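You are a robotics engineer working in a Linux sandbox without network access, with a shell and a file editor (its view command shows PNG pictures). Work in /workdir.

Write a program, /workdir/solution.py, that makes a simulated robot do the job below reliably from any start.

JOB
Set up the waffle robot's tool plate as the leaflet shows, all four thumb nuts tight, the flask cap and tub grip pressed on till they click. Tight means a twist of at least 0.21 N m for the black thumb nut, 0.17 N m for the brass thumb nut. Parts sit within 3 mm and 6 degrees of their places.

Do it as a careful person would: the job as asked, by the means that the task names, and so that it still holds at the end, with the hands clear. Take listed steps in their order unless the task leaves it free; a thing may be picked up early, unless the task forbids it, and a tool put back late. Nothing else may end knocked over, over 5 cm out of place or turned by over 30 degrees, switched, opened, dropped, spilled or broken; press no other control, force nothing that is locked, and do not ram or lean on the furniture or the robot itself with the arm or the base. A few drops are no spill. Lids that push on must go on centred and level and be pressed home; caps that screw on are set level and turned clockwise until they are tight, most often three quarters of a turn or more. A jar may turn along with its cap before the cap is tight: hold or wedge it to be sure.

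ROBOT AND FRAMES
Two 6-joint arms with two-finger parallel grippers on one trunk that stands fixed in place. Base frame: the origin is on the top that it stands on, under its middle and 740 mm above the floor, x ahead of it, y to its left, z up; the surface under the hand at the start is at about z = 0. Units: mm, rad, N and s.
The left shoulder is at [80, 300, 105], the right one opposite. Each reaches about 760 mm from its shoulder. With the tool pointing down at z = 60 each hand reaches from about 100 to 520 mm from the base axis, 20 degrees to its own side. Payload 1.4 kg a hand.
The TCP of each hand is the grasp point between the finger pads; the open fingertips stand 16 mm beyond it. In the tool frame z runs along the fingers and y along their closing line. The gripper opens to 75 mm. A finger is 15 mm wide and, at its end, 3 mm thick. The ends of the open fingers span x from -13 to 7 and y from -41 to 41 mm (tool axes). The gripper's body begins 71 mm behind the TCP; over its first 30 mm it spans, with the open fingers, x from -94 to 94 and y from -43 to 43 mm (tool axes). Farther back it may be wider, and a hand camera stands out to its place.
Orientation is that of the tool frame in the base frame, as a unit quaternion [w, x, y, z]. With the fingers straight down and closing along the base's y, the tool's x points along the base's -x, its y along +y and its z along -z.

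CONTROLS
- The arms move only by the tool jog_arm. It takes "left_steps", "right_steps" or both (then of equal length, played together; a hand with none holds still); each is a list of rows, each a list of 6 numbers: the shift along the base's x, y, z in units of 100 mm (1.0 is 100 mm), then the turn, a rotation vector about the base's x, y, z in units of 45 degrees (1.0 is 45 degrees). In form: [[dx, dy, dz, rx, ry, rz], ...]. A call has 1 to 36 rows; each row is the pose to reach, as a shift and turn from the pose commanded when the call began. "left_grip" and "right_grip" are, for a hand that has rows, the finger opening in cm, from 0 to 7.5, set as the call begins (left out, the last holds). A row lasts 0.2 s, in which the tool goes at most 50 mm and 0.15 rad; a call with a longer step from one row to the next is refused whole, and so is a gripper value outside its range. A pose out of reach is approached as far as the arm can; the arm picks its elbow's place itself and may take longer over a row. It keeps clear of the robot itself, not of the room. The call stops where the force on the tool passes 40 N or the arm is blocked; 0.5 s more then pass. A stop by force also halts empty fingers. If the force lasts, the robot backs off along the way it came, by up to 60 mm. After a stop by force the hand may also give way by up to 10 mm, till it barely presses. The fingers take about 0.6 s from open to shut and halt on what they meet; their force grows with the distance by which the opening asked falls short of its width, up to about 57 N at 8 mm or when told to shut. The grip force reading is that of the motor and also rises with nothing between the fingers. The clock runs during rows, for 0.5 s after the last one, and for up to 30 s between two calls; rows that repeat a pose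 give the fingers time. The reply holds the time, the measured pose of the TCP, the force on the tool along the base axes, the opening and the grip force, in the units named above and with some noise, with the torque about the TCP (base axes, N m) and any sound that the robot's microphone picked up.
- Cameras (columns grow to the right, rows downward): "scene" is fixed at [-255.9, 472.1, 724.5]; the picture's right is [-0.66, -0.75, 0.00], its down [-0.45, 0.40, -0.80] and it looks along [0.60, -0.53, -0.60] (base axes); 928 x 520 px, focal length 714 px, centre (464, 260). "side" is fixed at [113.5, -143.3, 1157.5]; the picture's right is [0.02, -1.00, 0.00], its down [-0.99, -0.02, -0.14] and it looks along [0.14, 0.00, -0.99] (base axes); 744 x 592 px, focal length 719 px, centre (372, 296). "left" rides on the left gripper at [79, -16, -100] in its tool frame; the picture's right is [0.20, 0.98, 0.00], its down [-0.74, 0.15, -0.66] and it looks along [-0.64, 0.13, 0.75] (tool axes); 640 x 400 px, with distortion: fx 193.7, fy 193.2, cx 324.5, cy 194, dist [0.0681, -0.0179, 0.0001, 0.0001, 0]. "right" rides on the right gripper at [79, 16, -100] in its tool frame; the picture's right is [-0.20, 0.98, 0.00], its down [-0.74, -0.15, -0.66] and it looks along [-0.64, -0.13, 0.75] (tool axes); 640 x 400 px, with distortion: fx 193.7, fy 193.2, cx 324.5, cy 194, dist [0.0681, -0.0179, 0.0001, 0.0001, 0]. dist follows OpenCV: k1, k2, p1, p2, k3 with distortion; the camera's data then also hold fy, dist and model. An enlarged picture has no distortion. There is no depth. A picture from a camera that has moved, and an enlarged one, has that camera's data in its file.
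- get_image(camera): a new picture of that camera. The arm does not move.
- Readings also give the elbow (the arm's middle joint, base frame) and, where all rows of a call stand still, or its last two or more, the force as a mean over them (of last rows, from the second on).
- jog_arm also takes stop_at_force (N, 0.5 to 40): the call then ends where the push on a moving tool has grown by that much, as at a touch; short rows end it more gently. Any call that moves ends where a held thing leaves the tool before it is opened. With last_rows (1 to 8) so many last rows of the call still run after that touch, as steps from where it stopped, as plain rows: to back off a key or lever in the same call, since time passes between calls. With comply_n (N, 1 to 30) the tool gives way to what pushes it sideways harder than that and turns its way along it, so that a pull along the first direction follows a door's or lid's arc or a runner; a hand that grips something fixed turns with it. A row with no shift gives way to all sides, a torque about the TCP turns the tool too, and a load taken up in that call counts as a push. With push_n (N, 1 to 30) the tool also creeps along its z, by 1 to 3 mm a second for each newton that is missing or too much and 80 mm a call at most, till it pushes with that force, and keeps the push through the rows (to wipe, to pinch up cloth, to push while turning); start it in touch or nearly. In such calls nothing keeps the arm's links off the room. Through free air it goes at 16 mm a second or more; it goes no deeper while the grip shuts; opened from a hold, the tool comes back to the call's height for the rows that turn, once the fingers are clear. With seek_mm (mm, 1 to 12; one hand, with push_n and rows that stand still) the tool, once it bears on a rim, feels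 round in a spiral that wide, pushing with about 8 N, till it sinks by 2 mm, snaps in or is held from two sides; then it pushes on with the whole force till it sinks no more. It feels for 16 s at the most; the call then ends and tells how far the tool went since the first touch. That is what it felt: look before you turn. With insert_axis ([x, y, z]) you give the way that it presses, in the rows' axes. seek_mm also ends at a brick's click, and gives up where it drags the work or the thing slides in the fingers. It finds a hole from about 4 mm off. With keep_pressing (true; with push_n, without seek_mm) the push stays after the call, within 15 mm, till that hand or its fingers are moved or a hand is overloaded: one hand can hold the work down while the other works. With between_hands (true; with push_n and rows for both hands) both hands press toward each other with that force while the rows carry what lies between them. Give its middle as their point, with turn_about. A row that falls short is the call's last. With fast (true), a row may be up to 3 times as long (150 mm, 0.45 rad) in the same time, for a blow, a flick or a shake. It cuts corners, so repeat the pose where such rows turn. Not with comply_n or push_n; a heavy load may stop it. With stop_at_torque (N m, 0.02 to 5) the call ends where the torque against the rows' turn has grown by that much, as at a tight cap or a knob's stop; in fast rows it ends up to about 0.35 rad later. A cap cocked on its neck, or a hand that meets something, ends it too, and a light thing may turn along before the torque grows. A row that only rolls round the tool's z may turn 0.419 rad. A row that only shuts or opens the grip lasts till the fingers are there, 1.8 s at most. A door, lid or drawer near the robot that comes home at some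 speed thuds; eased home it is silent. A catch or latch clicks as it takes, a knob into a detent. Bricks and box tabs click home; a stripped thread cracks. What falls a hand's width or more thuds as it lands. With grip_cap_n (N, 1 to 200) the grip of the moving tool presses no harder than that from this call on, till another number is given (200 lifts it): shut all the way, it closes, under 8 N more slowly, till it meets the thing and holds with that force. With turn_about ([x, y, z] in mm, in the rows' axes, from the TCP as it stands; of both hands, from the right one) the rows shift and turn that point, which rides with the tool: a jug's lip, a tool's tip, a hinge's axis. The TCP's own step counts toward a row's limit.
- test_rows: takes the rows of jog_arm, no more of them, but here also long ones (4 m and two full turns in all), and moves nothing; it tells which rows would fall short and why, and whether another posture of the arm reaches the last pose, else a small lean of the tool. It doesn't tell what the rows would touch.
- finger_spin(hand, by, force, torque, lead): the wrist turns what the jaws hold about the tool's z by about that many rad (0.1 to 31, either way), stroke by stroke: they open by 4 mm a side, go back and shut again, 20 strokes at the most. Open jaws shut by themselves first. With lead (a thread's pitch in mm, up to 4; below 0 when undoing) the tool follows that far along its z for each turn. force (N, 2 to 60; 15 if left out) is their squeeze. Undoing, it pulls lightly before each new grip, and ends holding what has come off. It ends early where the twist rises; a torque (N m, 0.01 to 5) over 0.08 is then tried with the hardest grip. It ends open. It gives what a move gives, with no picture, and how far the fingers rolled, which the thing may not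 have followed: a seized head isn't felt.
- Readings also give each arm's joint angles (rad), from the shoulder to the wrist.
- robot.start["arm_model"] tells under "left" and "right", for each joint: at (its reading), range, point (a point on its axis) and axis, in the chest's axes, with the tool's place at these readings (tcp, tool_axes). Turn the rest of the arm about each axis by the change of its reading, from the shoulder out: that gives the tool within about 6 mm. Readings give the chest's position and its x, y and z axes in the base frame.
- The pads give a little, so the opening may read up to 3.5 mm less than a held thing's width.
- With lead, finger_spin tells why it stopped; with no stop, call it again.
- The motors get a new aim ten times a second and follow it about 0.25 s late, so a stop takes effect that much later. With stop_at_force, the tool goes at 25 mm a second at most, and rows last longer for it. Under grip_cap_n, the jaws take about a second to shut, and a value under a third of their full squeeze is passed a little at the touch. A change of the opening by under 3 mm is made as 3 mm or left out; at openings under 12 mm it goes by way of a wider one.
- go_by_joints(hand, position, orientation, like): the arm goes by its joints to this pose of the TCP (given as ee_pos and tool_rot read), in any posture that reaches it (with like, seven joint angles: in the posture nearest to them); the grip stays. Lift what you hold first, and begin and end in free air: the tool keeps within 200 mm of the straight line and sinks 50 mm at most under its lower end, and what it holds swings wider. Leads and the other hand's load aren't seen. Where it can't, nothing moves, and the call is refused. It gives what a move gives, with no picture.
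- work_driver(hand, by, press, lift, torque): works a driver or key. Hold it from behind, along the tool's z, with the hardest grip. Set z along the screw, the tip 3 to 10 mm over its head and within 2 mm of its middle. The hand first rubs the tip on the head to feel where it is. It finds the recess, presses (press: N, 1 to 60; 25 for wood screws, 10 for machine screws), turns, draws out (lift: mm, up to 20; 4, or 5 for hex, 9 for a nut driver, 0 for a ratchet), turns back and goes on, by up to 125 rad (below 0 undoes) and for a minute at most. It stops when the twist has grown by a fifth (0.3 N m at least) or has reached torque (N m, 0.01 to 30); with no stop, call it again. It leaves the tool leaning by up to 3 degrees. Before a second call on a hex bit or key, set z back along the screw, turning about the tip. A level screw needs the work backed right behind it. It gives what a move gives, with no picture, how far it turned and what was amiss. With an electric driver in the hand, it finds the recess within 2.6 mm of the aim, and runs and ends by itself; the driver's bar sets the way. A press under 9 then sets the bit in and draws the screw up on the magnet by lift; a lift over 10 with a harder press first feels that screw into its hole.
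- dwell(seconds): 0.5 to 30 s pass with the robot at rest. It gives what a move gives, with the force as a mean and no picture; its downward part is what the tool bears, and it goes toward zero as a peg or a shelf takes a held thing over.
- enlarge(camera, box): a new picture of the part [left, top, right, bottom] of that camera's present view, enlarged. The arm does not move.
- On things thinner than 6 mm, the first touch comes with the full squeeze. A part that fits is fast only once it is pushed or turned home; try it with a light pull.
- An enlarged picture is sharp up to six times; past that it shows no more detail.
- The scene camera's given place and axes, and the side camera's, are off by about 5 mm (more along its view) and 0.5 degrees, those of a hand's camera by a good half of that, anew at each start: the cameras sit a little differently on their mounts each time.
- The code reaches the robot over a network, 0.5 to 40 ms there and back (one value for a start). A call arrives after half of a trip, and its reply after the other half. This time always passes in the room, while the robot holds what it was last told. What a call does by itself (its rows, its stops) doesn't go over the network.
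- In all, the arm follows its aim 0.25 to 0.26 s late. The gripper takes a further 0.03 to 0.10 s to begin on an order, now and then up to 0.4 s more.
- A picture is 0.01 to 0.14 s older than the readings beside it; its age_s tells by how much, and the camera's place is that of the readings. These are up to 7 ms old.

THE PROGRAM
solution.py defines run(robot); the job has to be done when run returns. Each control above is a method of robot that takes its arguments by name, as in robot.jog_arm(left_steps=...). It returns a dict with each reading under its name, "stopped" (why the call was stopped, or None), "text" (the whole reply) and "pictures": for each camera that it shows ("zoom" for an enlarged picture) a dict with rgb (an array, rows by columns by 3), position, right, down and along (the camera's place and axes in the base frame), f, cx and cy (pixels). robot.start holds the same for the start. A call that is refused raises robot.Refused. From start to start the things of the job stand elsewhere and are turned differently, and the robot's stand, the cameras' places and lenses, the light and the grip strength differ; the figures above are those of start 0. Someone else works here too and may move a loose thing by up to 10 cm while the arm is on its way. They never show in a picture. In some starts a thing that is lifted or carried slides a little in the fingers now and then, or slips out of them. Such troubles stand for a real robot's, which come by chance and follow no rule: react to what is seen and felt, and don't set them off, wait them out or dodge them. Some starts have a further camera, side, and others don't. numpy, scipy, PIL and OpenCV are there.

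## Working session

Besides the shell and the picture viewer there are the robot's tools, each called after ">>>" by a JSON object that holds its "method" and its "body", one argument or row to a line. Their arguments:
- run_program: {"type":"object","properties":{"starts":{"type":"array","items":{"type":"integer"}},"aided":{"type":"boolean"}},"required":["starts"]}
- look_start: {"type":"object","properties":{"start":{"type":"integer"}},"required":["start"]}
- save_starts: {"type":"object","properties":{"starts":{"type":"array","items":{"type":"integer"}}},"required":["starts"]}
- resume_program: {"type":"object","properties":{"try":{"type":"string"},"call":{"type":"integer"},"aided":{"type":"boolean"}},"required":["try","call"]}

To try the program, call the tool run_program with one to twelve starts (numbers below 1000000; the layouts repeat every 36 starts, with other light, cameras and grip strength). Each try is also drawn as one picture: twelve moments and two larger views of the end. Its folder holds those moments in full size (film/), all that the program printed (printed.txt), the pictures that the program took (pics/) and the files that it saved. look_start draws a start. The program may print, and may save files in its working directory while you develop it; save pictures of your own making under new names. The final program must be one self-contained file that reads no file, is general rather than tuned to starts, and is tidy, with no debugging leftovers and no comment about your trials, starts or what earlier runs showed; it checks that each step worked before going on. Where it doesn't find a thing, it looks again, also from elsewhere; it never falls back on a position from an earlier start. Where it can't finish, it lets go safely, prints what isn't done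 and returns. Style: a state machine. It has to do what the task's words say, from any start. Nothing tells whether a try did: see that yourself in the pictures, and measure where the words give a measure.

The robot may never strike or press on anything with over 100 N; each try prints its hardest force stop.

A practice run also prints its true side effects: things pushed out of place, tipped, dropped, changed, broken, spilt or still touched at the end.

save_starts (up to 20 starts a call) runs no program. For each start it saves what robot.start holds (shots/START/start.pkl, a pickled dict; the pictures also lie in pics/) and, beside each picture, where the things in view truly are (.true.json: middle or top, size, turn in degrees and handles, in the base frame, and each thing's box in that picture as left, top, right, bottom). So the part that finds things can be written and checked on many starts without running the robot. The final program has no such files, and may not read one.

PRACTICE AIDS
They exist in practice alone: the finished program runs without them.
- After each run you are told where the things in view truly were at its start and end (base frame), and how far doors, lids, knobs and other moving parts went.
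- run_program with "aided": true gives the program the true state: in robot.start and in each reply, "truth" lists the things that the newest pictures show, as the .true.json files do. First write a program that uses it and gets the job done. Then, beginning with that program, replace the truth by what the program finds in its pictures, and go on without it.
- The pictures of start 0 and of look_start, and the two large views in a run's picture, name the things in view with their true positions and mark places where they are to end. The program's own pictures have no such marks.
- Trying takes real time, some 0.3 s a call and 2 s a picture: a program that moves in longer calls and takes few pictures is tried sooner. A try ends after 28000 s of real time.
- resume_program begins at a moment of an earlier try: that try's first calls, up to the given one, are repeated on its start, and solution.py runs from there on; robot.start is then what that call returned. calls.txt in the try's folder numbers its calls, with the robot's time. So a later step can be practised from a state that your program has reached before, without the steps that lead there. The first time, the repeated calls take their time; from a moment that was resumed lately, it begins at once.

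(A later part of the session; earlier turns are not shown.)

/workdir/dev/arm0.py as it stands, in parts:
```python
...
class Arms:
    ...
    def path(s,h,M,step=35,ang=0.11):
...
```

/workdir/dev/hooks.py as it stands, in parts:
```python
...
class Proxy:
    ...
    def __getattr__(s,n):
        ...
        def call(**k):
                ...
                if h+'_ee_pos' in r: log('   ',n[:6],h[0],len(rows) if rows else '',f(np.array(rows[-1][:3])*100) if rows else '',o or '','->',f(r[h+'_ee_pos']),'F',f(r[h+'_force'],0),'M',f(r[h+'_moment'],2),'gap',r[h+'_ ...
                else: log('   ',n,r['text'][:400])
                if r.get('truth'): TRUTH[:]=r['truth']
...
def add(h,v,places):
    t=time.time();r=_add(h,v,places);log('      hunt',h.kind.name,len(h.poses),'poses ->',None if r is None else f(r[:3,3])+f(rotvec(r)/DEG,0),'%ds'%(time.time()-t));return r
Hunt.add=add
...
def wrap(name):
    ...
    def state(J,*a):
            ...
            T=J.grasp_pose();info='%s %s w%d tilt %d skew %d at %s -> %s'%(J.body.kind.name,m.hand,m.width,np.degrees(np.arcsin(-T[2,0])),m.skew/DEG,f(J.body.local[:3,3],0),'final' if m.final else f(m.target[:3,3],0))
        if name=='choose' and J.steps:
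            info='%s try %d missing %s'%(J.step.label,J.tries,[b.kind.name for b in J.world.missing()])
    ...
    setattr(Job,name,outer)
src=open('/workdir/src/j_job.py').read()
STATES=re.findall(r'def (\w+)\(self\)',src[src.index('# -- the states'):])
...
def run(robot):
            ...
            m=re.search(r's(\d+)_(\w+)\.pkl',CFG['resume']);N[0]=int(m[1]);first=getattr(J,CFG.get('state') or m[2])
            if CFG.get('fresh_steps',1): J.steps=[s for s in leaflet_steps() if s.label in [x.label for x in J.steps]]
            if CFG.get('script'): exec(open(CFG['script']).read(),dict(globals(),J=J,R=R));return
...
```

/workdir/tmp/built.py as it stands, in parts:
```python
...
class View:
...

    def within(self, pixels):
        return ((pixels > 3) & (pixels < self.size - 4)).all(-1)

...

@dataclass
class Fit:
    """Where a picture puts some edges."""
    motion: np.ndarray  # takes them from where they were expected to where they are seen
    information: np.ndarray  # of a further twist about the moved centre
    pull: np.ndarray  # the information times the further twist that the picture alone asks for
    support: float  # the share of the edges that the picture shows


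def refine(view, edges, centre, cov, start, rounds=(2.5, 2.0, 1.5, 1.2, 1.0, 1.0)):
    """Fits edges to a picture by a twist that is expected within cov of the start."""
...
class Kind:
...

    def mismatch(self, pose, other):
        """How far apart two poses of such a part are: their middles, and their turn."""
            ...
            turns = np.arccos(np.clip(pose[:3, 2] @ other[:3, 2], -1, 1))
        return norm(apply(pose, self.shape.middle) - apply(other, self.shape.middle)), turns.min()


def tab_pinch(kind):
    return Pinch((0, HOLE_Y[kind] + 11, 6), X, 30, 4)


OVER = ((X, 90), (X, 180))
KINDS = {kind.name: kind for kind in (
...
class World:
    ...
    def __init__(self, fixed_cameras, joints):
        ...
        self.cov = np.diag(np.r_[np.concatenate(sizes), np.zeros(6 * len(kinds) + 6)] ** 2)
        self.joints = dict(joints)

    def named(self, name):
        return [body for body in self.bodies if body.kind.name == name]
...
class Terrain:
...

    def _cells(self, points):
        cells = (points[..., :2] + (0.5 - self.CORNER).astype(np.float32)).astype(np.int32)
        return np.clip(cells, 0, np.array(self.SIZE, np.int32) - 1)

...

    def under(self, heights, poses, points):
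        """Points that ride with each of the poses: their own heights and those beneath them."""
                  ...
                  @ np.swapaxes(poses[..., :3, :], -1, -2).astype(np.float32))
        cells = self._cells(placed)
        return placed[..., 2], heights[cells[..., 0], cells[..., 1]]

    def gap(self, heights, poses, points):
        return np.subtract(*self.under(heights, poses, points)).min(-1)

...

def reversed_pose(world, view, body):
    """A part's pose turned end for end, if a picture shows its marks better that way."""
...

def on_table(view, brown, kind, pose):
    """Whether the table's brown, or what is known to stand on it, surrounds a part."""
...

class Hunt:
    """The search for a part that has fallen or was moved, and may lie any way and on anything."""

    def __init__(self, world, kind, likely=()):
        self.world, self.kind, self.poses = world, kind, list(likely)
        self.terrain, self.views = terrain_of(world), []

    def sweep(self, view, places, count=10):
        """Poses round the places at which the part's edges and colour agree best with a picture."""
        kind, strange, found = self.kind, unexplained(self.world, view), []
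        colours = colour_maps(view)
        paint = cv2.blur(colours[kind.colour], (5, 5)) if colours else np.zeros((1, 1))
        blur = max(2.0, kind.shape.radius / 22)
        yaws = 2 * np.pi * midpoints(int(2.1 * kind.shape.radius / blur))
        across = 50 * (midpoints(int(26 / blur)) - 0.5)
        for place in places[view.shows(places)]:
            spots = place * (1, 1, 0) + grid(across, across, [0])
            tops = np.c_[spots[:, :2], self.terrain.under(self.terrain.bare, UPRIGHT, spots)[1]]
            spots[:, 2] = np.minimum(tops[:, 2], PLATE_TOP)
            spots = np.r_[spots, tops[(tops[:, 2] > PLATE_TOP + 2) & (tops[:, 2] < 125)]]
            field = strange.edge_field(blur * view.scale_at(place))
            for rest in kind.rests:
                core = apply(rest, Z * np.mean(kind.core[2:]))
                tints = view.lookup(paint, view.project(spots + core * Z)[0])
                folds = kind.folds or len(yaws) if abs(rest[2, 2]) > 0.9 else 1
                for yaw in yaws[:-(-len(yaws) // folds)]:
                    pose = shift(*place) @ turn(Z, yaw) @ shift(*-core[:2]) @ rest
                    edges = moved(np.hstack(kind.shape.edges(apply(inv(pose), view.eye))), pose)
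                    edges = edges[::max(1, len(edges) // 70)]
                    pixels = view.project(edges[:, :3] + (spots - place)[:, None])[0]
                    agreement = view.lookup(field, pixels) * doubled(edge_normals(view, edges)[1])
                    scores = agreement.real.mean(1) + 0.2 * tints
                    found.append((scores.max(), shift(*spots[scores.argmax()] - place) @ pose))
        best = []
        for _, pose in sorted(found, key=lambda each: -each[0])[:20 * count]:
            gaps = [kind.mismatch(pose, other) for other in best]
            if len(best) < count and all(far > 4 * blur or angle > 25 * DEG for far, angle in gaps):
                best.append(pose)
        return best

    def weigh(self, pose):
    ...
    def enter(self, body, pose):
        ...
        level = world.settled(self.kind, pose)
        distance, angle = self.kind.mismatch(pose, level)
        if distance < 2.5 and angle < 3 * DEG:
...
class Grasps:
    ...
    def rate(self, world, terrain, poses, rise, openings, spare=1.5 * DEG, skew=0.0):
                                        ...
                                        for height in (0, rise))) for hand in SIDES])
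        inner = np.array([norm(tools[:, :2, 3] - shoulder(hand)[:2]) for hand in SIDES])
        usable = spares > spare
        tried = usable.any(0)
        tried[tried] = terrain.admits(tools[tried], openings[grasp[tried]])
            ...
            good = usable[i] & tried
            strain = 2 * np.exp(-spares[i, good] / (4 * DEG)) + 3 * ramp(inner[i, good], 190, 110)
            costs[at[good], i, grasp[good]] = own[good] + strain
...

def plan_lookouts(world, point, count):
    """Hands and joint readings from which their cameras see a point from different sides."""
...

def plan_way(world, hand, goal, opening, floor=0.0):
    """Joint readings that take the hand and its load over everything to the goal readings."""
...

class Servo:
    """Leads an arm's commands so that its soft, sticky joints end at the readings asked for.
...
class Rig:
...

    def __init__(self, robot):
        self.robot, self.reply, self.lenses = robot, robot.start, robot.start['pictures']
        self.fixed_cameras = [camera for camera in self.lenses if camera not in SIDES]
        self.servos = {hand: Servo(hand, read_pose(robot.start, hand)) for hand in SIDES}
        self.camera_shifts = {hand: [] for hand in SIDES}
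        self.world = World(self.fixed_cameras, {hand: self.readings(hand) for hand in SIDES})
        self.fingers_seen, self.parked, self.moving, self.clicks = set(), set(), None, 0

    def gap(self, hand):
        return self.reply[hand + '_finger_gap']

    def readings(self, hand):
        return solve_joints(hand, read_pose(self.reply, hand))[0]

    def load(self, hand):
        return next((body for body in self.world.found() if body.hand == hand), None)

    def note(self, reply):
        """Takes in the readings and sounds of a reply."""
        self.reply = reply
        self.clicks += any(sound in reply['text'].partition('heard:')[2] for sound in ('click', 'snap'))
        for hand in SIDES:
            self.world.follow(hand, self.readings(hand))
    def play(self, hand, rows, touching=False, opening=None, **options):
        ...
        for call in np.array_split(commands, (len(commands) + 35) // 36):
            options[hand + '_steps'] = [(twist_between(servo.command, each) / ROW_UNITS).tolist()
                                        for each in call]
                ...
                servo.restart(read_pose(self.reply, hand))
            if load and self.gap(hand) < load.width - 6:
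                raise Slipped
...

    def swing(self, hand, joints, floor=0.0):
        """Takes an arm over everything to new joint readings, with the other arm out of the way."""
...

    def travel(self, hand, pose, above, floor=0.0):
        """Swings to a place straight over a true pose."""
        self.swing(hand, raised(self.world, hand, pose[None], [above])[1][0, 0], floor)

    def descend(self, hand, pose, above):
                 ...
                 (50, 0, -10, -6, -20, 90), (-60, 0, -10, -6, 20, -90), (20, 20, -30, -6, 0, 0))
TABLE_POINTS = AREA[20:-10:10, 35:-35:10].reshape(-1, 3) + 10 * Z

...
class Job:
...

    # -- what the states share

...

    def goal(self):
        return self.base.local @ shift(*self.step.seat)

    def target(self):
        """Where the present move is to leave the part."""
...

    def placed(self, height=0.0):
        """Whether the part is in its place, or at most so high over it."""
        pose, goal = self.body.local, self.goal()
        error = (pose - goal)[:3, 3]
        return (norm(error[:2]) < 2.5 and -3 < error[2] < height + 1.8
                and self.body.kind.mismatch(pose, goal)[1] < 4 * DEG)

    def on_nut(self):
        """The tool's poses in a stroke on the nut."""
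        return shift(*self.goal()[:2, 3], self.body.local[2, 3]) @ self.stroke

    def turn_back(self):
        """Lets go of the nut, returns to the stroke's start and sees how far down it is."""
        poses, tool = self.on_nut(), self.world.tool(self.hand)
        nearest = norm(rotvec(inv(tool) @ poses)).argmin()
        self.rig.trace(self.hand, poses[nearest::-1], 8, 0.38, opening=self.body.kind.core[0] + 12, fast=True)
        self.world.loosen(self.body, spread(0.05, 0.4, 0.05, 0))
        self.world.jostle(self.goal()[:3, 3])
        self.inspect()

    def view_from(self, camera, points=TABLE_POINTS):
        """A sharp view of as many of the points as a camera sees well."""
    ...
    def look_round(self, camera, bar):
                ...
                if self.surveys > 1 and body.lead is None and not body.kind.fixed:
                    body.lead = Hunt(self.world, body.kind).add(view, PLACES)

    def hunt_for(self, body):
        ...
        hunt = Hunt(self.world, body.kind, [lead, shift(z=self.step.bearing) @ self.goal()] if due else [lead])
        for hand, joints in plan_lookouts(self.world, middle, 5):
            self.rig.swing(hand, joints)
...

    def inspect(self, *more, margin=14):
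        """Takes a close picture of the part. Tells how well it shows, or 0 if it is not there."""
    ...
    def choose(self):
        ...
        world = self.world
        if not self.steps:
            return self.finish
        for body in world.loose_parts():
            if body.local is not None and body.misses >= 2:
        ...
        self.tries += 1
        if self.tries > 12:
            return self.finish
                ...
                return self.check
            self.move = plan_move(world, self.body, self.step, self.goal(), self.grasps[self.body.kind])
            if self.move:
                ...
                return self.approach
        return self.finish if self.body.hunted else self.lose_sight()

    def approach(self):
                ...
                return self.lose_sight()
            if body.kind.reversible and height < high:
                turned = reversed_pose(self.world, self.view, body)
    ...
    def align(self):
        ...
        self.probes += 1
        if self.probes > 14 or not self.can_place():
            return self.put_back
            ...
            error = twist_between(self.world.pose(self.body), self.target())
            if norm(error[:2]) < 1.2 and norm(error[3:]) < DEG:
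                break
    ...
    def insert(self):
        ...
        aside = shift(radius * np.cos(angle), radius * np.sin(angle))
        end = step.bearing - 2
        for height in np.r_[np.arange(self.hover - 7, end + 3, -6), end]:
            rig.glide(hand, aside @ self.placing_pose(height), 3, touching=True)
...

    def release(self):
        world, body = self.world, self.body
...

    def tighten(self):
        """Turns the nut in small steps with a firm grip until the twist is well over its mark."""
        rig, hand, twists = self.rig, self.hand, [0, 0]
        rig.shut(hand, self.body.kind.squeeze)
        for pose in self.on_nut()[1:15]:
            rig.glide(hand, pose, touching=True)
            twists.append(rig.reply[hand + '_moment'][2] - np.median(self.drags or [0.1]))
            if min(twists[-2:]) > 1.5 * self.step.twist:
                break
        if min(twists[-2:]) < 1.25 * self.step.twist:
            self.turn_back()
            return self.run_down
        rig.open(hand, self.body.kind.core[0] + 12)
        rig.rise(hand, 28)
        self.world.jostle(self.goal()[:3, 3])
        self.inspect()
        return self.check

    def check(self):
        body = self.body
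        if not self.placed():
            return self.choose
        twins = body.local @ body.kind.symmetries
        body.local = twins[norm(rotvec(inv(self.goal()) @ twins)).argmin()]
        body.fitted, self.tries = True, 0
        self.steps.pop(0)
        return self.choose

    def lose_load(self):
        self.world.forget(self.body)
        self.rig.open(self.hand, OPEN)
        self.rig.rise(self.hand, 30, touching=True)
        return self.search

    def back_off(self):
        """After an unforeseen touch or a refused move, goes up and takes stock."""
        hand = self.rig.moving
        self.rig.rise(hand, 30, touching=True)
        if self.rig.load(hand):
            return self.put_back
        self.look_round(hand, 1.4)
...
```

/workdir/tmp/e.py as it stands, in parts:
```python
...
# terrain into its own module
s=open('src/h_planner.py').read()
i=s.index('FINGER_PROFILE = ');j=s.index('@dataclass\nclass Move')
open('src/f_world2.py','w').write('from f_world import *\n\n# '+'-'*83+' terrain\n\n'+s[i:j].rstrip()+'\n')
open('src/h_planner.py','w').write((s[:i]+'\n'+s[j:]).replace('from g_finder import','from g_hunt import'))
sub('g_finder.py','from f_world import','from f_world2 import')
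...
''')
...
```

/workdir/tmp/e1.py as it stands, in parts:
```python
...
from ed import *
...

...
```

View /workdir/tmp/o.jpg

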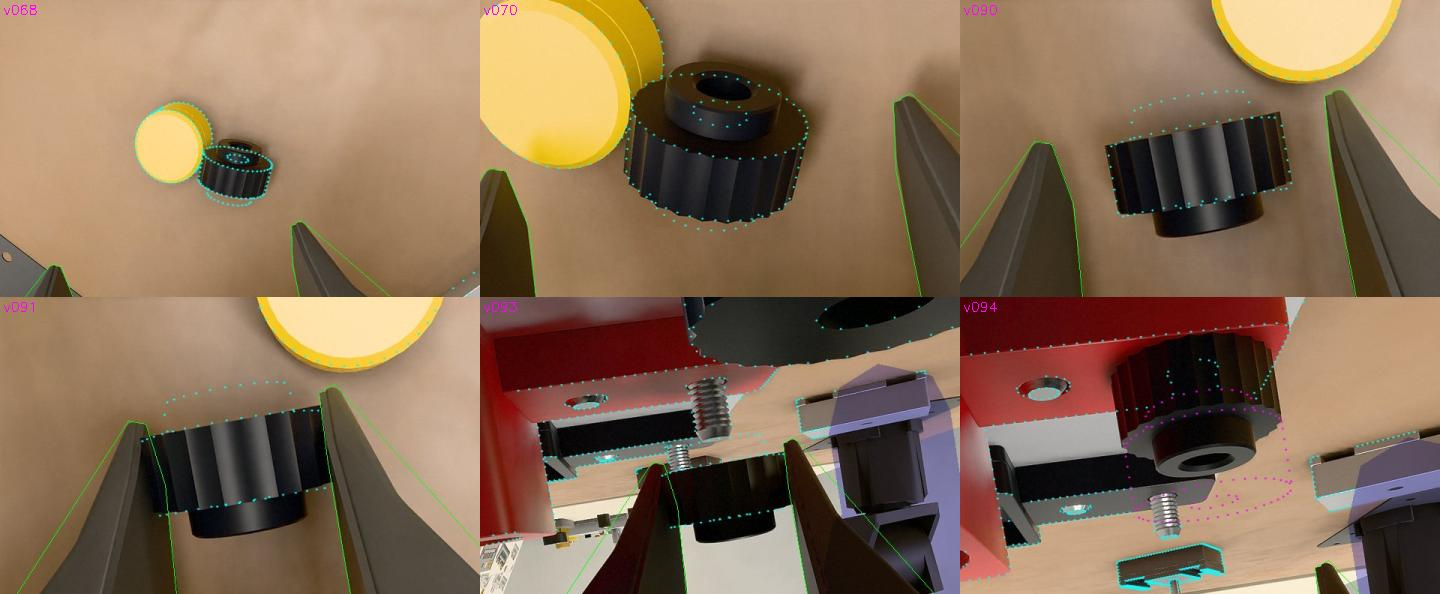

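```bash
cd /workdir && cat > tmp/e2.py <<'EOF'
import sys; sys.path.insert(0,'dev')
from ed import *
# ---- parts
sub('e_parts.py',"""    def mismatch(self, pose, other):""","""    def reversals(self, pose):
        \"\"\"The poses in which such a part is turned end for end in the same place.\"\"\"
        return [pose @ about(Z * np.mean(self.core[2:]), np.r_[0, 0, 0, np.pi * axis])
                for axis in ((X, Y, Z) if self.folds == 1 else (Y,))]

    def mismatch(self, pose, other):""")
between('g_finder.py','def reversed_pose(','def on_table(','''def right_way_round(world, view, body):
    """A part's pose, turned end for end if a picture shows its marks better that way."""
    kind, pose = body.kind, body.local
    poses, body.local = [pose, *kind.reversals(pose)], None
    fits = [try_pose(world, view, kind, each, spread(0.7, 0.3, 0.3, 1)) for each in poses]
    body.local = pose
    supports = np.array([fit.support if fit else 0.0 for fit in fits])
    return poses[supports.argmax()] if supports.max() > supports[0] + 0.03 > 0.03 else pose


''')
# ---- hunt
between('g_hunt.py','class Hunt:',None,'''class Hunt:
    """The search for a part that has fallen or was moved, and may lie any way and on anything."""

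    def __init__(self, world, kind, likely=()):
        self.world, self.kind, self.poses = world, kind, list(likely)
        self.terrain, self.views = terrain_of(world), []

    def sweep(self, view, places, count=10):
        """Poses round the places at which the part's edges and colour agree best with a picture."""
        kind, found = self.kind, []
        colours = colour_maps(view)
        paint = cv2.blur(colours[kind.colour], (5, 5)) if colours else np.zeros((1, 1))
        blur = max(2.0, kind.shape.radius / 22)
        yaws = 2 * np.pi * midpoints(int(2.1 * kind.shape.radius / blur))
        across = 50 * (midpoints(int(26 / blur)) - 0.5)
        for place in places[view.within(view.project(places)[0], -30)]:
            spots = place * (1, 1, 0) + grid(across, across, [0])
            tops = np.c_[spots[:, :2], self.terrain.under(self.terrain.bare, UPRIGHT, spots)[1]]
            spots[:, 2] = np.minimum(tops[:, 2], PLATE_TOP)
            spots = np.r_[spots, tops[(tops[:, 2] > PLATE_TOP + 2) & (tops[:, 2] < 125)]]
            field = view.edge_field(blur * view.scale_at(place))
            for rest in kind.rests:
                core = apply(rest, Z * np.mean(kind.core[2:]))
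                pixels = view.project(spots + core * Z)[0]
                tints = view.lookup(paint, pixels) * view.within(pixels)
                folds = kind.folds or len(yaws) if abs(rest[2, 2]) > 0.9 else 1
                for yaw in yaws[:-(-len(yaws) // folds)]:
                    pose = shift(*place) @ turn(Z, yaw) @ shift(*-core[:2]) @ rest
                    edges = moved(np.hstack(kind.shape.edges(apply(inv(pose), view.eye))), pose)
                    edges = edges[::max(1, len(edges) // 70)]
                    pixels = view.project(edges[:, :3] + (spots - place)[:, None])[0]
                    agreement = view.lookup(field, pixels) * doubled(edge_normals(view, edges)[1])
                    scores = agreement.real.mean(1) + 0.2 * tints
                    found.append((scores.max(), shift(*spots[scores.argmax()] - place) @ pose))
        best = []
        for _, pose in sorted(found, key=lambda each: -each[0])[:20 * count]:
            gaps = [kind.mismatch(pose, other) for other in best]
            if len(best) < count and all(far > 4 * blur or angle > 25 * DEG for far, angle in gaps):
                best.append(pose)
        return best

    def weigh(self, pose):
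        """Fits the part to all views at once."""
        kind, seen = self.kind, {}
        others = [(body.kind.shape, self.world.pose(body)) for body in self.world.found()]
        cov = kind.doubt(pose, spread(2.5, 4, 6, 4))
        for view in self.views[::-1] * 3:
            edges, middle = visible_edges(view, kind.shape, pose, others), apply(pose, kind.shape.middle)
            if len(edges) > max(20, 0.4 * len(kind.shape.edges(apply(inv(pose), view.eye))[0])):
                fit = refine(view, edges, middle, cov, search(view, edges, middle, cov), (2.0, 1.4, 1.0))
                pose, seen[view] = fit.motion @ pose, (fit.support, len(edges))
                cov = np.linalg.solve(np.eye(6) + cov @ fit.information / 30, cov)
                cov += kind.doubt(pose, spread(0.4, 0.4, 0.3, 0.3))
        if not seen:
            return Guess(pose, 0.0, 0.0, False)
        supports, counts = np.array(list(seen.values())).T
        points = outline_points(kind.shape)
        heights, beneath = self.terrain.under(self.terrain.bare, pose, points)
        sunk = np.percentile(np.minimum(beneath, PLATE_TOP) - heights, 97)
        afloat = self.terrain.gap(self.terrain.narrow, pose, points)
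        supports -= 0.05 * max(max(sunk, afloat) - (2 if len(seen) > 1 else 6), 0)
        return Guess(pose, supports.mean(), counts @ (supports - 0.6 * kind.plain),
                     len(seen) > 1 and supports.mean() > kind.plain)

    def add(self, view, places):
        """Takes in another view. Gives the guess that the views bear out best, if there is one."""
        self.views.append(unexplained(self.world, view))
        self.poses += self.sweep(self.views[-1], places)
        self.poses += [view.pose @ each.seen for each in sightings(self.world, view, [self.kind])[:3]]
        guesses = sorted(map(self.weigh, self.poses), key=lambda guess: -guess.evidence)[:4]
        guesses += [self.weigh(pose) for guess in guesses for pose in self.kind.reversals(guess.pose)]
        guesses = [guess for guess in guesses if guess.support > self.kind.plain - 0.12]
        self.poses += [guess.pose for guess in guesses]
        return max(guesses, key=lambda guess: guess.evidence, default=None)

    def enter(self, view, body, pose):
        """Puts a body into the world at a pose that the views bear out."""
        world = self.world
        level = world.settled(self.kind, pose)
        distance, angle = self.kind.mismatch(pose, level)
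        if distance < 2.5 and angle < 3 * DEG:
            world.put(body, level, spread(2, 0.5, 0.5, 2))
        else:
            world.put(body, pose, spread(2, 2, 2, 2))
        world.measure(view, body)
        body.sure = body.hunted = True
''')
sub('g_hunt.py',"class Hunt:",'''@dataclass
class Guess:
    """Where a part may be."""
    pose: np.ndarray
    support: float
    evidence: float  # grows with the number of its edges that are seen
    certain: bool  # several views show it plainly


class Hunt:''')
sub('d_views.py',"""    def within(self, pixels):
        return ((pixels > 3) & (pixels < self.size - 4)).all(-1)""","""    def within(self, pixels, margin=3):
        return ((pixels > margin) & (pixels < self.size - 1 - margin)).all(-1)""")
# ---- planner
between('h_planner.py','def plan_lookouts(','def plan_way(','''def plan_lookout(world, point, used):
    """A hand and its joint readings for a good view of a point, away from the eyes already used."""
    arms, wrists = ((-25, 12), (-10, 5), (5, -5), (20, -20), (35, -42)), ((0, 0), (20, -90), (-20, 90))
    postures = [(hand, posture(hand, (yaw, *arm, pitch, *wrist))) for hand, yaw, arm, pitch, wrist
                in itertools.product(SIDES, range(-80, 91, 10), arms, (-6, -25), wrists)]
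    tools = np.array([tool_pose(hand, joints) for hand, joints in postures])
    cameras = tools @ np.array([camera_mount(hand) for hand, _ in postures])
    eyes = cameras[:, :3, 3]
    seen = np.einsum('nab,na->nb', cameras[:, :3, :3], point - eyes)
    costs = 250 * norm(unit(seen) - unit(np.array([0, -0.2, 1]))) + abs(norm(seen) - 260)
    costs += 250 * sum(ramp(norm(eyes - eye), 170, 40) for eye in used)
    heights = np.maximum(terrain_of(world).broad, 100)
    costs[Terrain.gap(heights, tools, np.r_[BODY_POINTS, fingers_at(OPEN)]) < 30] = np.inf
    return postures[costs.argmin()]


''')
sub('h_planner.py',"""        inner = np.array([norm(tools[:, :2, 3] - shoulder(hand)[:2]) for hand in SIDES])
        usable = spares > spare
""","""        palms = tools[:, :2] @ (-44, 0, -70, 1)
        inner = np.array([norm(palms - shoulder(hand)[:2]) for hand in SIDES])
        usable = spares > spare
        for hand, pose in world.shunned:
            alike = (tools[:, :3, :3] * pose[:3, :3]).sum((1, 2)) > 1 + 2 * np.cos(15 * DEG)
            usable[list(SIDES).index(hand)] &= ~alike | (norm(tools[:, :3, 3] - pose[:3, 3]) > 12)
""")
sub('h_planner.py',"3 * ramp(inner[i, good], 190, 110)","4 * ramp(inner[i, good], 190, 130)")
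sub('f_world.py',"        self.joints = dict(joints)\n","        self.joints = dict(joints)\n        self.shunned = []  # hands, and poses that they could not get to\n")
s=open('src/f_world2.py').read()
s=s.replace("    def _cells(self, points):","    @classmethod\n    def _cells(cls, points):").replace("(0.5 - self.CORNER)","(0.5 - cls.CORNER)").replace("np.array(self.SIZE, np.int32)","np.array(cls.SIZE, np.int32)")
s=s.replace("    def under(self, heights","    @classmethod\n    def under(cls, heights").replace("cells = self._cells(placed)","cells = cls._cells(placed)")
s=s.replace("    def gap(self, heights","    @classmethod\n    def gap(cls, heights").replace("np.subtract(*self.under","np.subtract(*cls.under")
open('src/f_world2.py','w').write(s)
# ---- rig
sub('i_rig.py',"class Servo:",'''def rows_from(start, poses):
    """The rows of a call that leads from the commanded pose through these poses."""
    rows = np.array([twist_between(start, pose) for pose in poses])
    for before, row in zip(rows, rows[1:]):
        if row[3:] @ before[3:] < -4:
            row[3:] -= 2 * np.pi * unit(row[3:])
    return (rows / ROW_UNITS).tolist()


class Servo:''')
between('i_rig.py',"            options[hand + '_steps']","            if load and","""            options[hand + '_steps'] = rows_from(servo.command, call)
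            self.note(self.robot.jog_arm(**options))
            servo.command, load = call[-1], self.load(hand)
            stopped = self.reply['stopped'] or 'out of reach' in self.reply['text']
            if stopped:
                servo.restart(read_pose(self.reply, hand))
""")
sub('i_rig.py',"self.fingers_seen, self.parked, self.moving, self.clicks = set(), set(), None, 0","self.fingers_seen, self.parked, self.moving, self.clicked = set(), set(), None, False")
sub('i_rig.py',"""        self.clicks += any(sound in reply['text'].partition('heard:')[2] for sound in ('click', 'snap'))
""","""        heard = reply['text'].partition('heard:')[2]
        self.clicked |= 'click' in heard or 'snap' in heard
""")
between('i_rig.py','    def swing(','    def travel(','''    def make_room(self, hand):
        for other in SIDES:
            if other != hand:
                self.park(other)

    def reaches(self, hand, pose):
        """Asks the robot whether its own body leaves room for the tool to come down to a pose."""
        self.make_room(hand)
        down = raised(self.world, hand, pose[None], [30, 15, 0])[1][0]
        way = plan_way(self.world, hand, down[0], OPEN)
        way = np.r_[way[np.linspace(0, len(way) - 1, 30).astype(int)], down]
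        rows = rows_from(self.servos[hand].command, [tool_pose(hand, joints) for joints in way])
        return 'would meet' not in self.robot.test_rows(**{hand + '_steps': rows})['text']

    def swing(self, hand, joints, floor=0.0):
        """Takes an arm over everything to new joint readings, with the other arm out of the way."""
        self.make_room(hand)
        way = plan_way(self.world, hand, joints, self.gap(hand), floor)
        self.follow(hand, way, *((22, 0.11) if self.load(hand) else (32, 0.13)))

''')
# ---- job
between('j_job.py','    def __init__(self, robot):','    # -- what the states share','''    def __init__(self, robot):
        self.rig = Rig(robot)
        self.world = self.rig.world
        self.steps, self.done = list(leaflet_steps()), {}
        self.grasps = {kind: Grasps(kind) for kind in KINDS.values() if kind.pinches}
        self.body = self.hand = self.move = self.stroke = self.taken_at = self.view = None
        self.tries = self.surveys = self.audits = self.mishaps = self.probes = self.strokes = 0
        self.hover, self.drags = 0.0, []

    def run(self):
        state = self.survey
        while state:
            try:
                state = state()
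            except Slipped:
                state = self.lose_load
            except (Blocked, self.rig.robot.Refused):
                self.mishaps += 1
                state = self.back_off if self.mishaps < MOST_MISHAPS + 4 else self.abandon

''')
sub('j_job.py',"TABLE_POINTS =","MOST_TRIES, MOST_MISHAPS, MOST_PROBES = 12, 10, 16\nTABLE_POINTS =")
between('j_job.py','    def goal(self):','    def target(','''    def goal(self, step=None):
        step = step or self.step
        return self.world.named(step.base)[0].local @ shift(*step.seat)

''')
between('j_job.py','    def placed(self','    def on_nut(','''    def placed(self, height=0.0):
        """Whether the part is in its place, or at most so high over it."""
        return self.body.kind.sits(self.body.local, self.goal(), height)

    def plan(self):
        """Finds a move for the part whose two ends the robot says it can reach."""
        world, body = self.world, self.body
        for _ in range(15):
            self.move = plan_move(world, body, self.step, self.goal(), self.grasps[body.kind])
            if not self.move:
                break
            self.hand, body.local = self.move.hand, body.local @ self.move.twin
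            ends = self.grasp_pose(), self.target() @ self.move.grasp
            barred = [(self.hand, pose) for pose in ends if not self.rig.reaches(self.hand, pose)]
            if not barred:
                return True
            world.shunned += barred
        return False

''')
sub('e_parts.py',"""turns.min()

""","""turns.min()

    def sits(self, pose, goal, height=0.0):
        \"\"\"Whether such a part is at its goal, or at most so high over it.\"\"\"
        error = (pose - goal)[:3, 3]
        return norm(error[:2]) < 2.5 and -3 < error[2] < height + 1.8 and self.mismatch(pose, goal)[1] < 4.5 * DEG

""")
sub('j_job.py',"""                    body.lead = Hunt(self.world, body.kind).add(view, PLACES)
""","""                    guess = Hunt(self.world, body.kind).add(view, PLACES)
                    body.lead = guess.pose if guess and guess.support > body.kind.plain else None
""")
between('j_job.py',"        for hand, joints in plan_lookouts","    def inspect(",'''        point = middle
        for _ in range(7):
            hand, joints = plan_lookout(self.world, point, [view.eye for view in hunt.views])
            self.rig.swing(hand, joints)
            view = self.view_from(hand, TABLE_POINTS[norm((TABLE_POINTS - point)[:, :2]) < 230])
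            if view:
                self.world.observe(view)
                guess = hunt.add(view, PLACES[norm((PLACES - middle)[:, :2]) < 230])
                if guess and guess.certain:
                    return hunt.enter(view, body, guess.pose)
                point = apply(guess.pose, body.kind.shape.middle) if guess else middle

''')
sub('j_job.py',"""        if not self.steps:
            return self.finish
""","""        if not self.steps:
            return self.audit
""")
sub('j_job.py',"if self.tries > 12:","if self.tries > MOST_TRIES or self.mishaps >= MOST_MISHAPS:")
between('j_job.py',"            self.move = plan_move(world, self.body","        return self.finish if self.body.hunted","""            if self.plan():
                return self.approach
""")
between('j_job.py',"            if body.kind.reversible and height < high:","            distance, angle","""            if (body.kind.reversible or body.hunted) and height < high:
                body.local = right_way_round(self.world, self.view, body)
""")
sub('j_job.py',"if self.probes > 14 or","if self.probes > MOST_PROBES or")
sub('j_job.py',"if norm(error[:2]) < 1.2 and norm(error[3:]) < DEG:","if norm(error[:2]) < 0.8 and norm(error[3:]) < DEG:")
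between('j_job.py',"        end = step.bearing - 2\n","    def release(self)",'''        end, seated = step.bearing - 2, step.bearing + (0.9 + 0.1 * self.probes if step.lead else 2)
        rig.clicked = False
        for height in np.r_[np.arange(self.hover - 7, end + 3, -6), end]:
            rig.glide(hand, aside @ self.placing_pose(height), 3, touching=True)
            if self.height() > (max(height + 2.8, seated) if height > end else seated):
                self.world.jostle(self.goal()[:3, 3])
                self.hover = min(self.height() + 3.5, step.travel + 2)
                return self.align
        self.world.jostle(self.goal()[:3, 3])
        return self.press if step.clicks else self.release

    def press(self):
        """Pushes harder and harder until the click."""
        rig, hand = self.rig, self.hand
        for height in self.height() - np.arange(3, 19, 3):
            if not rig.clicked:
                rig.glide(hand, self.placing_pose(height), 2, touching=True)
        rig.glide(hand, self.placing_pose(self.height()), 3, touching=True)
        if rig.clicked:
            return self.release
        self.hover = self.step.travel + 2
        return self.align

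''')
between('j_job.py','    def tighten(self)',None,'''    def tighten(self):
        """Turns the nut in small steps with a firm grip until the twist is well over its mark."""
        rig, hand, twists = self.rig, self.hand, [0, 0]
        rig.shut(hand, self.body.kind.squeeze)
        for pose in self.on_nut()[1:15]:
            rig.glide(hand, pose, touching=True)
            twists.append(rig.reply[hand + '_moment'][2] - np.median(self.drags or [0.1]))
            if min(twists[-2:]) > max(1.5 * self.step.twist, 0.28):
                break
        if min(twists[-2:]) < 1.25 * self.step.twist:
            self.turn_back()
            return self.run_down
        if self.base.kind.play:
            self.ease_back(pose)
        rig.open(hand, self.body.kind.core[0] + 12)
        rig.rise(hand, 28)
        self.world.jostle(self.goal()[:3, 3])
        self.inspect()
        return self.check

    def check(self):
        body = self.body
        if not self.placed():
            return self.choose
        twins = body.local @ body.kind.symmetries
        body.local = twins[norm(rotvec(inv(self.goal()) @ twins)).argmin()]
        body.fitted, self.tries, self.world.shunned = True, 0, []
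        self.done[self.steps.pop(0)] = body
        return self.choose

    def audit(self):
        """Looks the whole plate over. A step whose part is no longer in place is done again."""
        world, plate = self.world, self.world.named('plate')[0].local
        self.audits += 1
        for along in (-100, 0, 100):
            hand, joints = plan_lookout(world, apply(plate, (along, 0, 40)), [])
            self.rig.swing(hand, joints)
            view = self.view_from(hand, apply(plate, grid(range(-170, 171, 20), range(-100, 101, 20), (0, 110))))
            if view:
                world.observe(view)
        self.steps = [step for step, body in self.done.items()
                      if body.misses >= 2 or not body.kind.sits(body.local, self.goal(step))]
        for step in self.steps:
            self.done.pop(step).fitted = False
        return self.choose if self.steps and self.audits < 3 else self.finish

    def lose_load(self):
        self.world.forget(self.body)
        self.rig.open(self.hand, OPEN)
        self.rig.rise(self.hand, 30, touching=True)
        return self.search

    def back_off(self):
        """After an unforeseen touch or a refused move, goes up and takes stock."""
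        hand = self.rig.moving
        if hand == self.hand:
            self.world.shunned.append((hand, self.rig.goal))
        self.rig.rise(hand, 30, touching=True)
        if self.rig.load(hand):
            return self.put_back
        self.look_round(hand, 1.4)
        return self.choose

    def finish(self):
        for hand in SIDES:
            self.rig.park(hand)
        return self.report

    def abandon(self):
        """When the arms can no longer be led, lets go where they are."""
        still = {f'{hand}_steps': [[0] * 6] * 4 for hand in SIDES}
        self.rig.robot.jog_arm(left_grip=OPEN / 10, right_grip=OPEN / 10, **still)
        return self.report

    def report(self):
        print('Not done: ' + ', '.join(step.label for step in self.steps) if self.steps else 'The plate is set up.')


def run(robot):
    Job(robot).run()
''')
sub('j_job.py',"    def view_from(",'''    def ease_back(self, pose):
        """Turns a tight nut back from a tool pose until what it has dragged along is straight again."""
        for angle in np.array([3, 5, 6.5, 8]) * DEG:
            self.rig.glide(self.hand, about(self.goal()[:3, 3], np.r_[0, 0, 0, angle * Z]) @ pose, touching=True)
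            if self.rig.reply[self.hand + '_moment'][2] < -0.14:
                break

    def view_from(''')
sub('i_rig.py','''        """Swings to a place straight over a true pose."""
''','''        """Swings to a place straight over a true pose."""
        self.goal = pose
''')
sub('i_rig.py',"self.fingers_seen, self.parked, self.moving, self.clicked = set(), set(), None, False","self.fingers_seen, self.parked, self.clicked = set(), set(), False\n        self.moving, self.goal = None, np.eye(4)  # the hand that moved last, and where it was bound")
EOF
python3 tmp/e2.py && python3 - <<'EOF'
p='/workdir/dev/hooks.py';s=open(p).read()
s=s.replace("None if r is None else f(r[:3,3])+f(rotvec(r)/DEG,0)","None if r is None else f(r.pose[:3,3])+f(rotvec(r.pose)/DEG,0)+' %.2f %d %s'%(r.support,r.evidence,r.certain)")
s=s.replace("else: log('   ',n,r['text'][:400])","elif 'every row' not in r['text']: log('   ',n,r['text'][:400])")
s=s.replace("            if CFG.get('fresh_steps',1)","""            for o,d in ((J,dict(done={},audits=0,view=None)),(J.world,dict(shunned=[])),(J.rig,dict(clicked=False,goal=np.eye(4)))):
                for a,b in d.items(): o.__dict__.setdefault(a,b)
            if CFG.get('fresh_steps',1)""")
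s=s.replace("        if name=='choose' and J.steps:","        if name=='audit': info=' '.join('%s %s %.1f'%(b.kind.name,f((b.local-J.goal(st))[:3,3]),b.kind.mismatch(b.local,J.goal(st))[1]/DEG) for st,b in J.done.items())\n        if name=='finish': info=' '.join('%s %s %.1f'%(b.kind.name,f((b.local-J.goal(st))[:3,3]),b.kind.mismatch(b.local,J.goal(st))[1]/DEG) for st,b in J.done.items() if b.local is not None)\n        if name=='choose' and J.steps:")
open(p,'w').write(s)
EOF
python3 dev/build.py && python3 -m pyflakes tmp/built.py 2>/dev/null | head; cd /workdir && echo '{"keep":0,"resume":"028_start14/s0239_search.pkl","stop":"fork body"}' > dev/cfg.json; ls runs/028_start13/*.pkl | tail -14 | sed 's/.*\///' | paste -sd' '
```

```text
/workdir/tmp/built.py 2695 lines
s0495_choose.pkl s0510_search.pkl s0524_choose.pkl s0539_search.pkl s0551_choose.pkl s0566_back_off.pkl s0567_back_off.pkl s0568_back_off.pkl s0569_back_off.pkl s0570_back_off.pkl s0571_back_off.pkl s0572_back_off.pkl s0573_back_off.pkl s0574_back_off.pkl
```

>>> {"method": "resume_program", "body": {
  "try": "028_start14",
  "call": 239
}}

```text
start 14: the program ran to its end; ended at 793 s after 214 calls; force stops 0; side effects: none; picture: runs/031_start14/film.png
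truly, at the start (base frame, mm): fork dock middle [277.0, 218.0, 6.0], turned -70.0 degrees; flask holder middle [428.0, 209.0, 18.0], turned -76.0 degrees; tub cradle middle [262.0, -278.0, 8.0], turned -92.0 degrees; fork body middle [213.0, 338.0, 23.0], turned 24.0 degrees; fork skewer middle [490.0, -46.0, 6.0], turned -147.0 degrees; fork skewer middle [566.0, 287.0, 6.0], turned -116.0 degrees; fork clamp middle [136.0, 140.0, 8.0], turned 26.0 degrees; small flask middle [437.0, -170.0, 46.0], turned -60.0 degrees; small batter tub middle [357.0, -500.0, 23.0], turned 104.0 degrees; corded pull block middle [416.0, -340.0, 16.0], turned -141.0 degrees; oil brush middle [577.0, -340.0, 36.0], turned 80.0 degrees; black thumb nut middle [441.0, 132.0, 8.0], turned -178.0 degrees; black thumb nut middle [198.0, 69.0, 8.0], turned -176.0 degrees; black thumb nut middle [443.0, 77.0, 8.0], turned 84.0 degrees; brass thumb nut middle [192.0, -126.0, 8.0], turned 84.0 degrees; flask cap middle [89.0, -92.0, 9.0], turned 40.0 degrees
truly, at the end (base frame, mm): fork dock middle [277.0, 75.0, 18.0], turned -90.0 degrees; flask holder middle [278.0, -15.0, 30.0], turned -90.0 degrees; tub cradle middle [314.0, -100.0, 20.0], turned -90.0 degrees; fork body middle [213.0, 338.0, 23.0], turned 24.0 degrees; fork skewer middle [490.0, -46.0, 6.0], turned -147.0 degrees; fork skewer middle [566.0, 287.0, 6.0], turned -116.0 degrees; fork clamp middle [136.0, 140.0, 8.0], turned 26.0 degrees; small flask middle [437.0, -170.0, 46.0], turned -60.0 degrees; small batter tub middle [357.0, -500.0, 23.0], turned 104.0 degrees; corded pull block middle [416.0, -340.0, 16.0], turned -141.0 degrees; oil brush middle [577.0, -340.0, 36.0], turned 80.0 degrees; black thumb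 nut middle [237.0, 75.0, 30.0], turned -70.0 degrees; black thumb nut middle [237.0, -100.0, 30.0], turned 132.0 degrees; black thumb nut middle [237.0, -15.0, 30.0], turned 151.0 degrees; brass thumb nut middle [192.0, -126.0, 8.0], turned 84.0 degrees; flask cap middle [69.0, -98.0, 9.0], turned 67.0 degrees
real 512 cpu 72 MB 260
```

```bash
cd /workdir && cat > tmp/sm.sh <<'EOF'
#!/bin/bash
# short summary of a run
/workdir/tmp/lg.sh $1 ${2:-150} | grep -E "^[0-9]+ (APPROACH|SEARCH|LOSE|BACK|PUT|!!|hunt|SURVEY|test_rows|AUDIT|FINISH|ABANDON|Traceback)" | sed 's/APPROACH //; s/ skew 0//; s/ tilt 0//; s/ -> final//; s/ [0-9]* poses//' | cut -c1-${2:-100}
EOF
chmod +x tmp/sm.sh; tmp/sm.sh 031_start14
```

```text
239 SEARCH  
246 hunt nut -> [102.9 -76.0 12.4][88 20 20] 0.90 40 False 4s 
254 hunt nut -> [103.0 -76.4 13.9][88 21 19] 0.72 60 True 8s 
257 nut right w28 tilt -9 skew 20 at [103 -76 14] -> [252 -449 14] 
272 PUT_BACK  
278 SEARCH  
286 hunt nut -> [101.4 -78.7 12.9][89 10 10] 0.94 36 False 6s 
293 hunt nut -> [101.3 -78.8 13.5][89 10 10] 0.91 89 True 10s 
296 nut right w28 tilt 9 skew 20 at [101 -79 14] -> [252 -449 14] 
318 nut right w28 tilt 50 at [253 -450 14] 
384 nut left w28 at [440 132 -0] 
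```

```bash
cd /workdir && tmp/lg.sh 028_start13 200 | awk '$1>=495 && $1<=511' | sed 's/ M \[[^]]*\]//' | cut -c1-160; echo '{"keep":0,"resume":"028_start13/s0495_choose.pkl"}' > dev/cfg.json
```

```text
495 gated clamp 0.98 31/30 
495 view 137 left dock 0.97 brass 0.90 clamp 1.00 body 0.94 
495 CHECK [0.3 0.1 -1.4] 0.8 
495 CHOOSE batter tub try 0 missing [] 
495 APPROACH tub right w50 tilt 29 skew 0 at [205 -203 0] -> final 
496 l 15 [-106.8 265.9 205.0]  -> [197.5 539.3 304.7] F [1 1 2] gap 36.1 0.1   t794  at [-0.0 1.1 0.8] 
497 r 17 [38.1 346.0 -193.6]  -> [235.2 -192.4 113.0] F [0 -2 2] gap 75.0 0.1   t798  at [-2.1 0.7 -0.5] 
498 r 1 [0.0 0.0 0.0] {'right_grip': 6.4} -> [235.8 -192.0 112.9] F [2 0 2] gap 64.0 0.1   t799 
499 view 138 right plate 1.00 brush 0.81 tub 0.84 
500 r 4 [2.5 -0.7 -50.4]  -> [238.5 -192.7 62.8] F [-0 1 3] gap 64.0 0.0   t801  at [0.7 0.0 -0.5] 
501 view 139 right tub 0.71 
502 r 3 [-1.4 -0.4 -29.9]  -> [237.6 -193.3 48.1] F [0 1 2] gap 64.0 0.1  right hand out of reach, approached as far as the arm can: row 2 (row 2: the arm would
503 view 140 right tub 0.71 flask 0.86 
503 GRASP  
504 r 3 [-1.1 -0.7 -17.5]  -> [237.5 -193.4 48.1] F [-0 -0 1] gap 64.0 0.2  right hand out of reach, approached as far as the arm can: row 1 (row 1: the arm wou
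505 r 3 [-2.4 -0.9 -15.1]  -> [237.5 -193.4 48.0] F [0 0 2] gap 64.0 0.0  right hand out of reach, approached as far as the arm can: row 2 (row 2: the arm would
506 r 3 [-3.3 -1.8 -14.4]  -> [237.4 -193.4 48.0] F [-0 0 1] gap 64.0 0.0  right hand out of reach, approached as far as the arm can: row 2 (row 2: the arm woul
507 r 4 [-5.3 -3.0 -17.3]  -> [237.4 -193.4 47.9] F [-1 1 2] gap 64.0 0.0  right hand out of reach, approached as far as the arm can: row 2 (row 2: the arm woul
508 r 1 [0.0 0.0 0.0] {'grip_cap_n': 200.0, 'right_grip': 0.0} -> [237.0 -193.4 47.6] F [1 1 1] gap 11.1 51.4   t807 
509 r 1 [0.0 0.0 0.0] {'right_grip': 6.4} -> [237.1 -193.2 48.0] F [1 -0 0] gap 63.4 0.0   t808 
510 r 4 [13.6 8.0 48.8]  -> [251.7 -183.8 96.3] F [-3 -2 -3] gap 63.4 0.0   t809  at [14.4 9.2 20.3] 
510 SEARCH  
511 r 17 [-15.7 -397.5 228.9]  -> [236.4 -582.6 323.8] F [-2 2 -5] gap 63.4 0.1   t814  at [38.9 -44.4 19.9] 
```

>>> {"method": "resume_program", "body": {
  "try": "028_start13",
  "call": 495
}}

```text
start 13: the program ran to its end; ended at 1248 s after 391 calls; force stops 1, the hardest at 41 N; side effects: none; picture: runs/032_start13/film.png
truly, at the start (base frame, mm): fork dock middle [278.0, 405.0, 6.0], turned -169.0 degrees; flask holder middle [408.0, 368.0, 18.0], turned -83.0 degrees; tub cradle middle [161.0, -65.0, 8.0], turned -98.0 degrees; fork body middle [335.0, 613.0, 23.0], turned -113.0 degrees; fork skewer middle [452.0, 505.0, 6.0], turned -126.0 degrees; fork skewer middle [315.0, 539.0, 6.0], turned -85.0 degrees; fork clamp middle [142.0, 505.0, 8.0], turned 128.0 degrees; small flask middle [274.0, -308.0, 46.0], turned -77.0 degrees; small batter tub middle [200.0, -205.0, 23.0], turned -56.0 degrees; corded pull block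 middle [510.0, -251.0, 16.0], turned 2.0 degrees; oil brush middle [313.0, -69.0, 36.0], turned 108.0 degrees; black thumb nut middle [159.0, 271.0, 8.0], turned -43.0 degrees; black thumb nut middle [437.0, 66.0, 8.0], turned -151.0 degrees; black thumb nut middle [445.0, 203.0, 8.0], turned -113.0 degrees; brass thumb nut middle [434.0, 126.0, 8.0], turned -107.0 degrees; flask cap middle [436.0, -25.0, 9.0], turned -11.0 degrees
truly, at the end (base frame, mm): fork dock middle [276.0, 275.0, 18.0], turned -90.0 degrees; flask holder middle [278.0, 185.0, 30.0], turned -90.0 degrees; tub cradle middle [314.0, 100.0, 20.0], turned -90.0 degrees; fork body middle [304.0, 275.0, 38.0], turned 89.0 degrees; fork skewer middle [347.0, 254.0, 32.0], turned -93.0 degrees; fork skewer middle [349.0, 292.0, 32.0], turned -93.0 degrees; fork clamp middle [303.0, 275.0, 43.0], turned -95.0 degrees; small flask middle [296.0, 169.0, 57.0], turned 81.0 degrees; small batter tub middle [341.0, 103.0, 44.0], turned -90.0 degrees; corded pull block middle [260.0, 20.0, 28.0], turned 91.0 degrees; oil brush middle [360.0, 20.0, 52.0], turned 123.0 degrees; black thumb nut middle [237.0, 100.0, 30.0], turned -66.0 degrees; black thumb nut middle [237.0, 275.0, 30.0], turned 139.0 degrees; black thumb nut middle [237.0, 185.0, 30.0], turned 100.0 degrees; brass thumb nut middle [304.0, 275.0, 59.0], turned 113.0 degrees; flask cap middle [280.0, 140.0, 85.0], turned 25.0 degrees
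Not done: flask cap
real 632 cpu 77 MB 341
```

```bash
cd /workdir && tmp/sm.sh 032_start13 130; tmp/lg.sh 032_start13 200 | grep -E "CHECK|RELEASE|PRESS|heard|force" | sed 's/ M \[[^]]*\]//' | cut -c1-150
```

```text
497 test_rows right hand would fall short: row 30, 31, 32, 33 (row 30: the arm would meet the robot's body; short by 4.0  
500 tub right w50 at [205 -203 0] -> [134 -5 0] 
522 tub left w50 at [134 -6 0] 
548 flask right w21 at [282 -305 0] -> [159 106 0] 
569 flask left w21 at [159 106 0] 
595 grip left w32 at [469 298 11] -> [408 389 11] 
616 grip left w32 tilt 49 at [407 389 11] -> [207 455 0] 
631 PUT_BACK  
640 grip left w32 tilt 50 at [409 386 11] -> [207 455 0] 
662 grip left w32 at [207 455 -0] 
692 cap left w29 tilt 20 at [441 -21 -0] 
719 brush left w30 tilt -10 at [319 -66 0] 
750 pull right w51 tilt 9 at [517 -247 0] 
771 AUDIT tub [-0.2 0.3 0.6] 0.5 flask [-0.4 0.2 0.3] 0.1 grip [2.6 -0.8 -0.1] 4.1 cap [0.8 0.3 1.3] 0.8 brush [0.6 0.1 -0. 
792 cap left w29 at [310 189 96] 
867 !! Blocked 
867 BACK_OFF  
868 PUT_BACK  
873 BACK_OFF   at [0.1 -0.3 -30.0] 
874 BACK_OFF   at [0.1 -0.3 -30.0] 
875 BACK_OFF   at [0.1 -0.3 -30.0] 
876 BACK_OFF   at [0.1 -0.3 -30.0] 
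877 BACK_OFF   at [0.1 -0.3 -30.0] 
878 BACK_OFF   at [0.1 -0.3 -30.0] 
879 BACK_OFF   at [0.1 -0.3 -30.0] 
880 BACK_OFF   at [0.1 -0.3 -30.0] 
881 BACK_OFF   at [0.1 -0.3 -30.0] 
882 BACK_OFF   at [0.1 -0.3 -30.0] 
883 BACK_OFF   at [0.1 -0.3 -30.0] 
884 BACK_OFF   at [0.1 -0.3 -30.0] 
885 ABANDON  
516 RELEASE [-0.2 0.1 0.6][0.2 0.4 -0.0] 
542 RELEASE [0.2 -0.2 0.3][-0.2 -0.0 0.0] 
545 CHECK [-0.1 -0.3 0.5] 0.2 
563 RELEASE [-0.7 -0.3 0.1][-0.1 -0.1 -0.2] 
590 RELEASE [-1.1 -0.8 -0.5][-0.0 0.2 -0.2] 
593 CHECK [-0.5 -0.4 0.6] 0.4 
611 RELEASE [-1.3 0.3 0.5][-0.1 0.2 0.1] 
635 RELEASE [205.5 -70.0 15.3][-108.4 65.7 104.4] 
657 RELEASE [0.3 -0.2 0.1][-0.1 -0.0 0.2] 
683 PRESS [0.6 0.2 2.8][0.0 -0.2 -0.1] 
686 l 3 [-0.0 -0.0 -3.0]  -> [391.1 101.4 71.5] F [5 -2 11] gap 31.3 50.8  heard: snap t1041  at [-0.4 -0.0 4.5] 
687 RELEASE [-0.3 0.3 -0.4][-0.2 -0.0 0.2] 
690 CHECK [-0.3 0.1 -0.5] 0.8 
711 PRESS [0.4 0.0 3.6][0.2 0.1 0.1] 
713 l 3 [-0.1 -0.2 -3.0]  -> [302.4 185.6 112.0] F [0 -1 13] gap 27.7 51.4  heard: snap t1067  at [1.1 0.6 3.5] 
714 RELEASE [1.5 0.4 2.2][0.3 -0.5 0.0] 
717 CHECK [0.8 0.3 1.3] 0.8 
744 RELEASE [0.0 -0.1 -0.7][0.1 0.2 -0.2] 
747 CHECK [0.6 0.1 -0.4] 0.1 
768 RELEASE [0.2 -0.6 -0.8][0.1 -0.1 0.0] 
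771 CHECK [-0.3 -0.2 -0.3] 1.6 
812 PRESS [2.3 2.5 4.3][0.4 -0.6 0.0] 
827 PRESS [2.2 2.6 3.6][0.7 -0.7 -0.1] 
842 PRESS [2.0 1.6 2.7][0.6 -0.4 -0.1] 
857 PRESS [0.3 1.1 2.8][0.3 -0.3 -0.2] 
871 l 15 [11.6 19.0 -2.1]  -> [286.7 152.9 116.6] F [-1 -2 1] gap 27.7 51.0 stopped in row 14 (left hand): the force on the tool passed its limit at 4
871 RELEASE [292.1 160.0 100.7][15.1 4.5 -89.8] 
```

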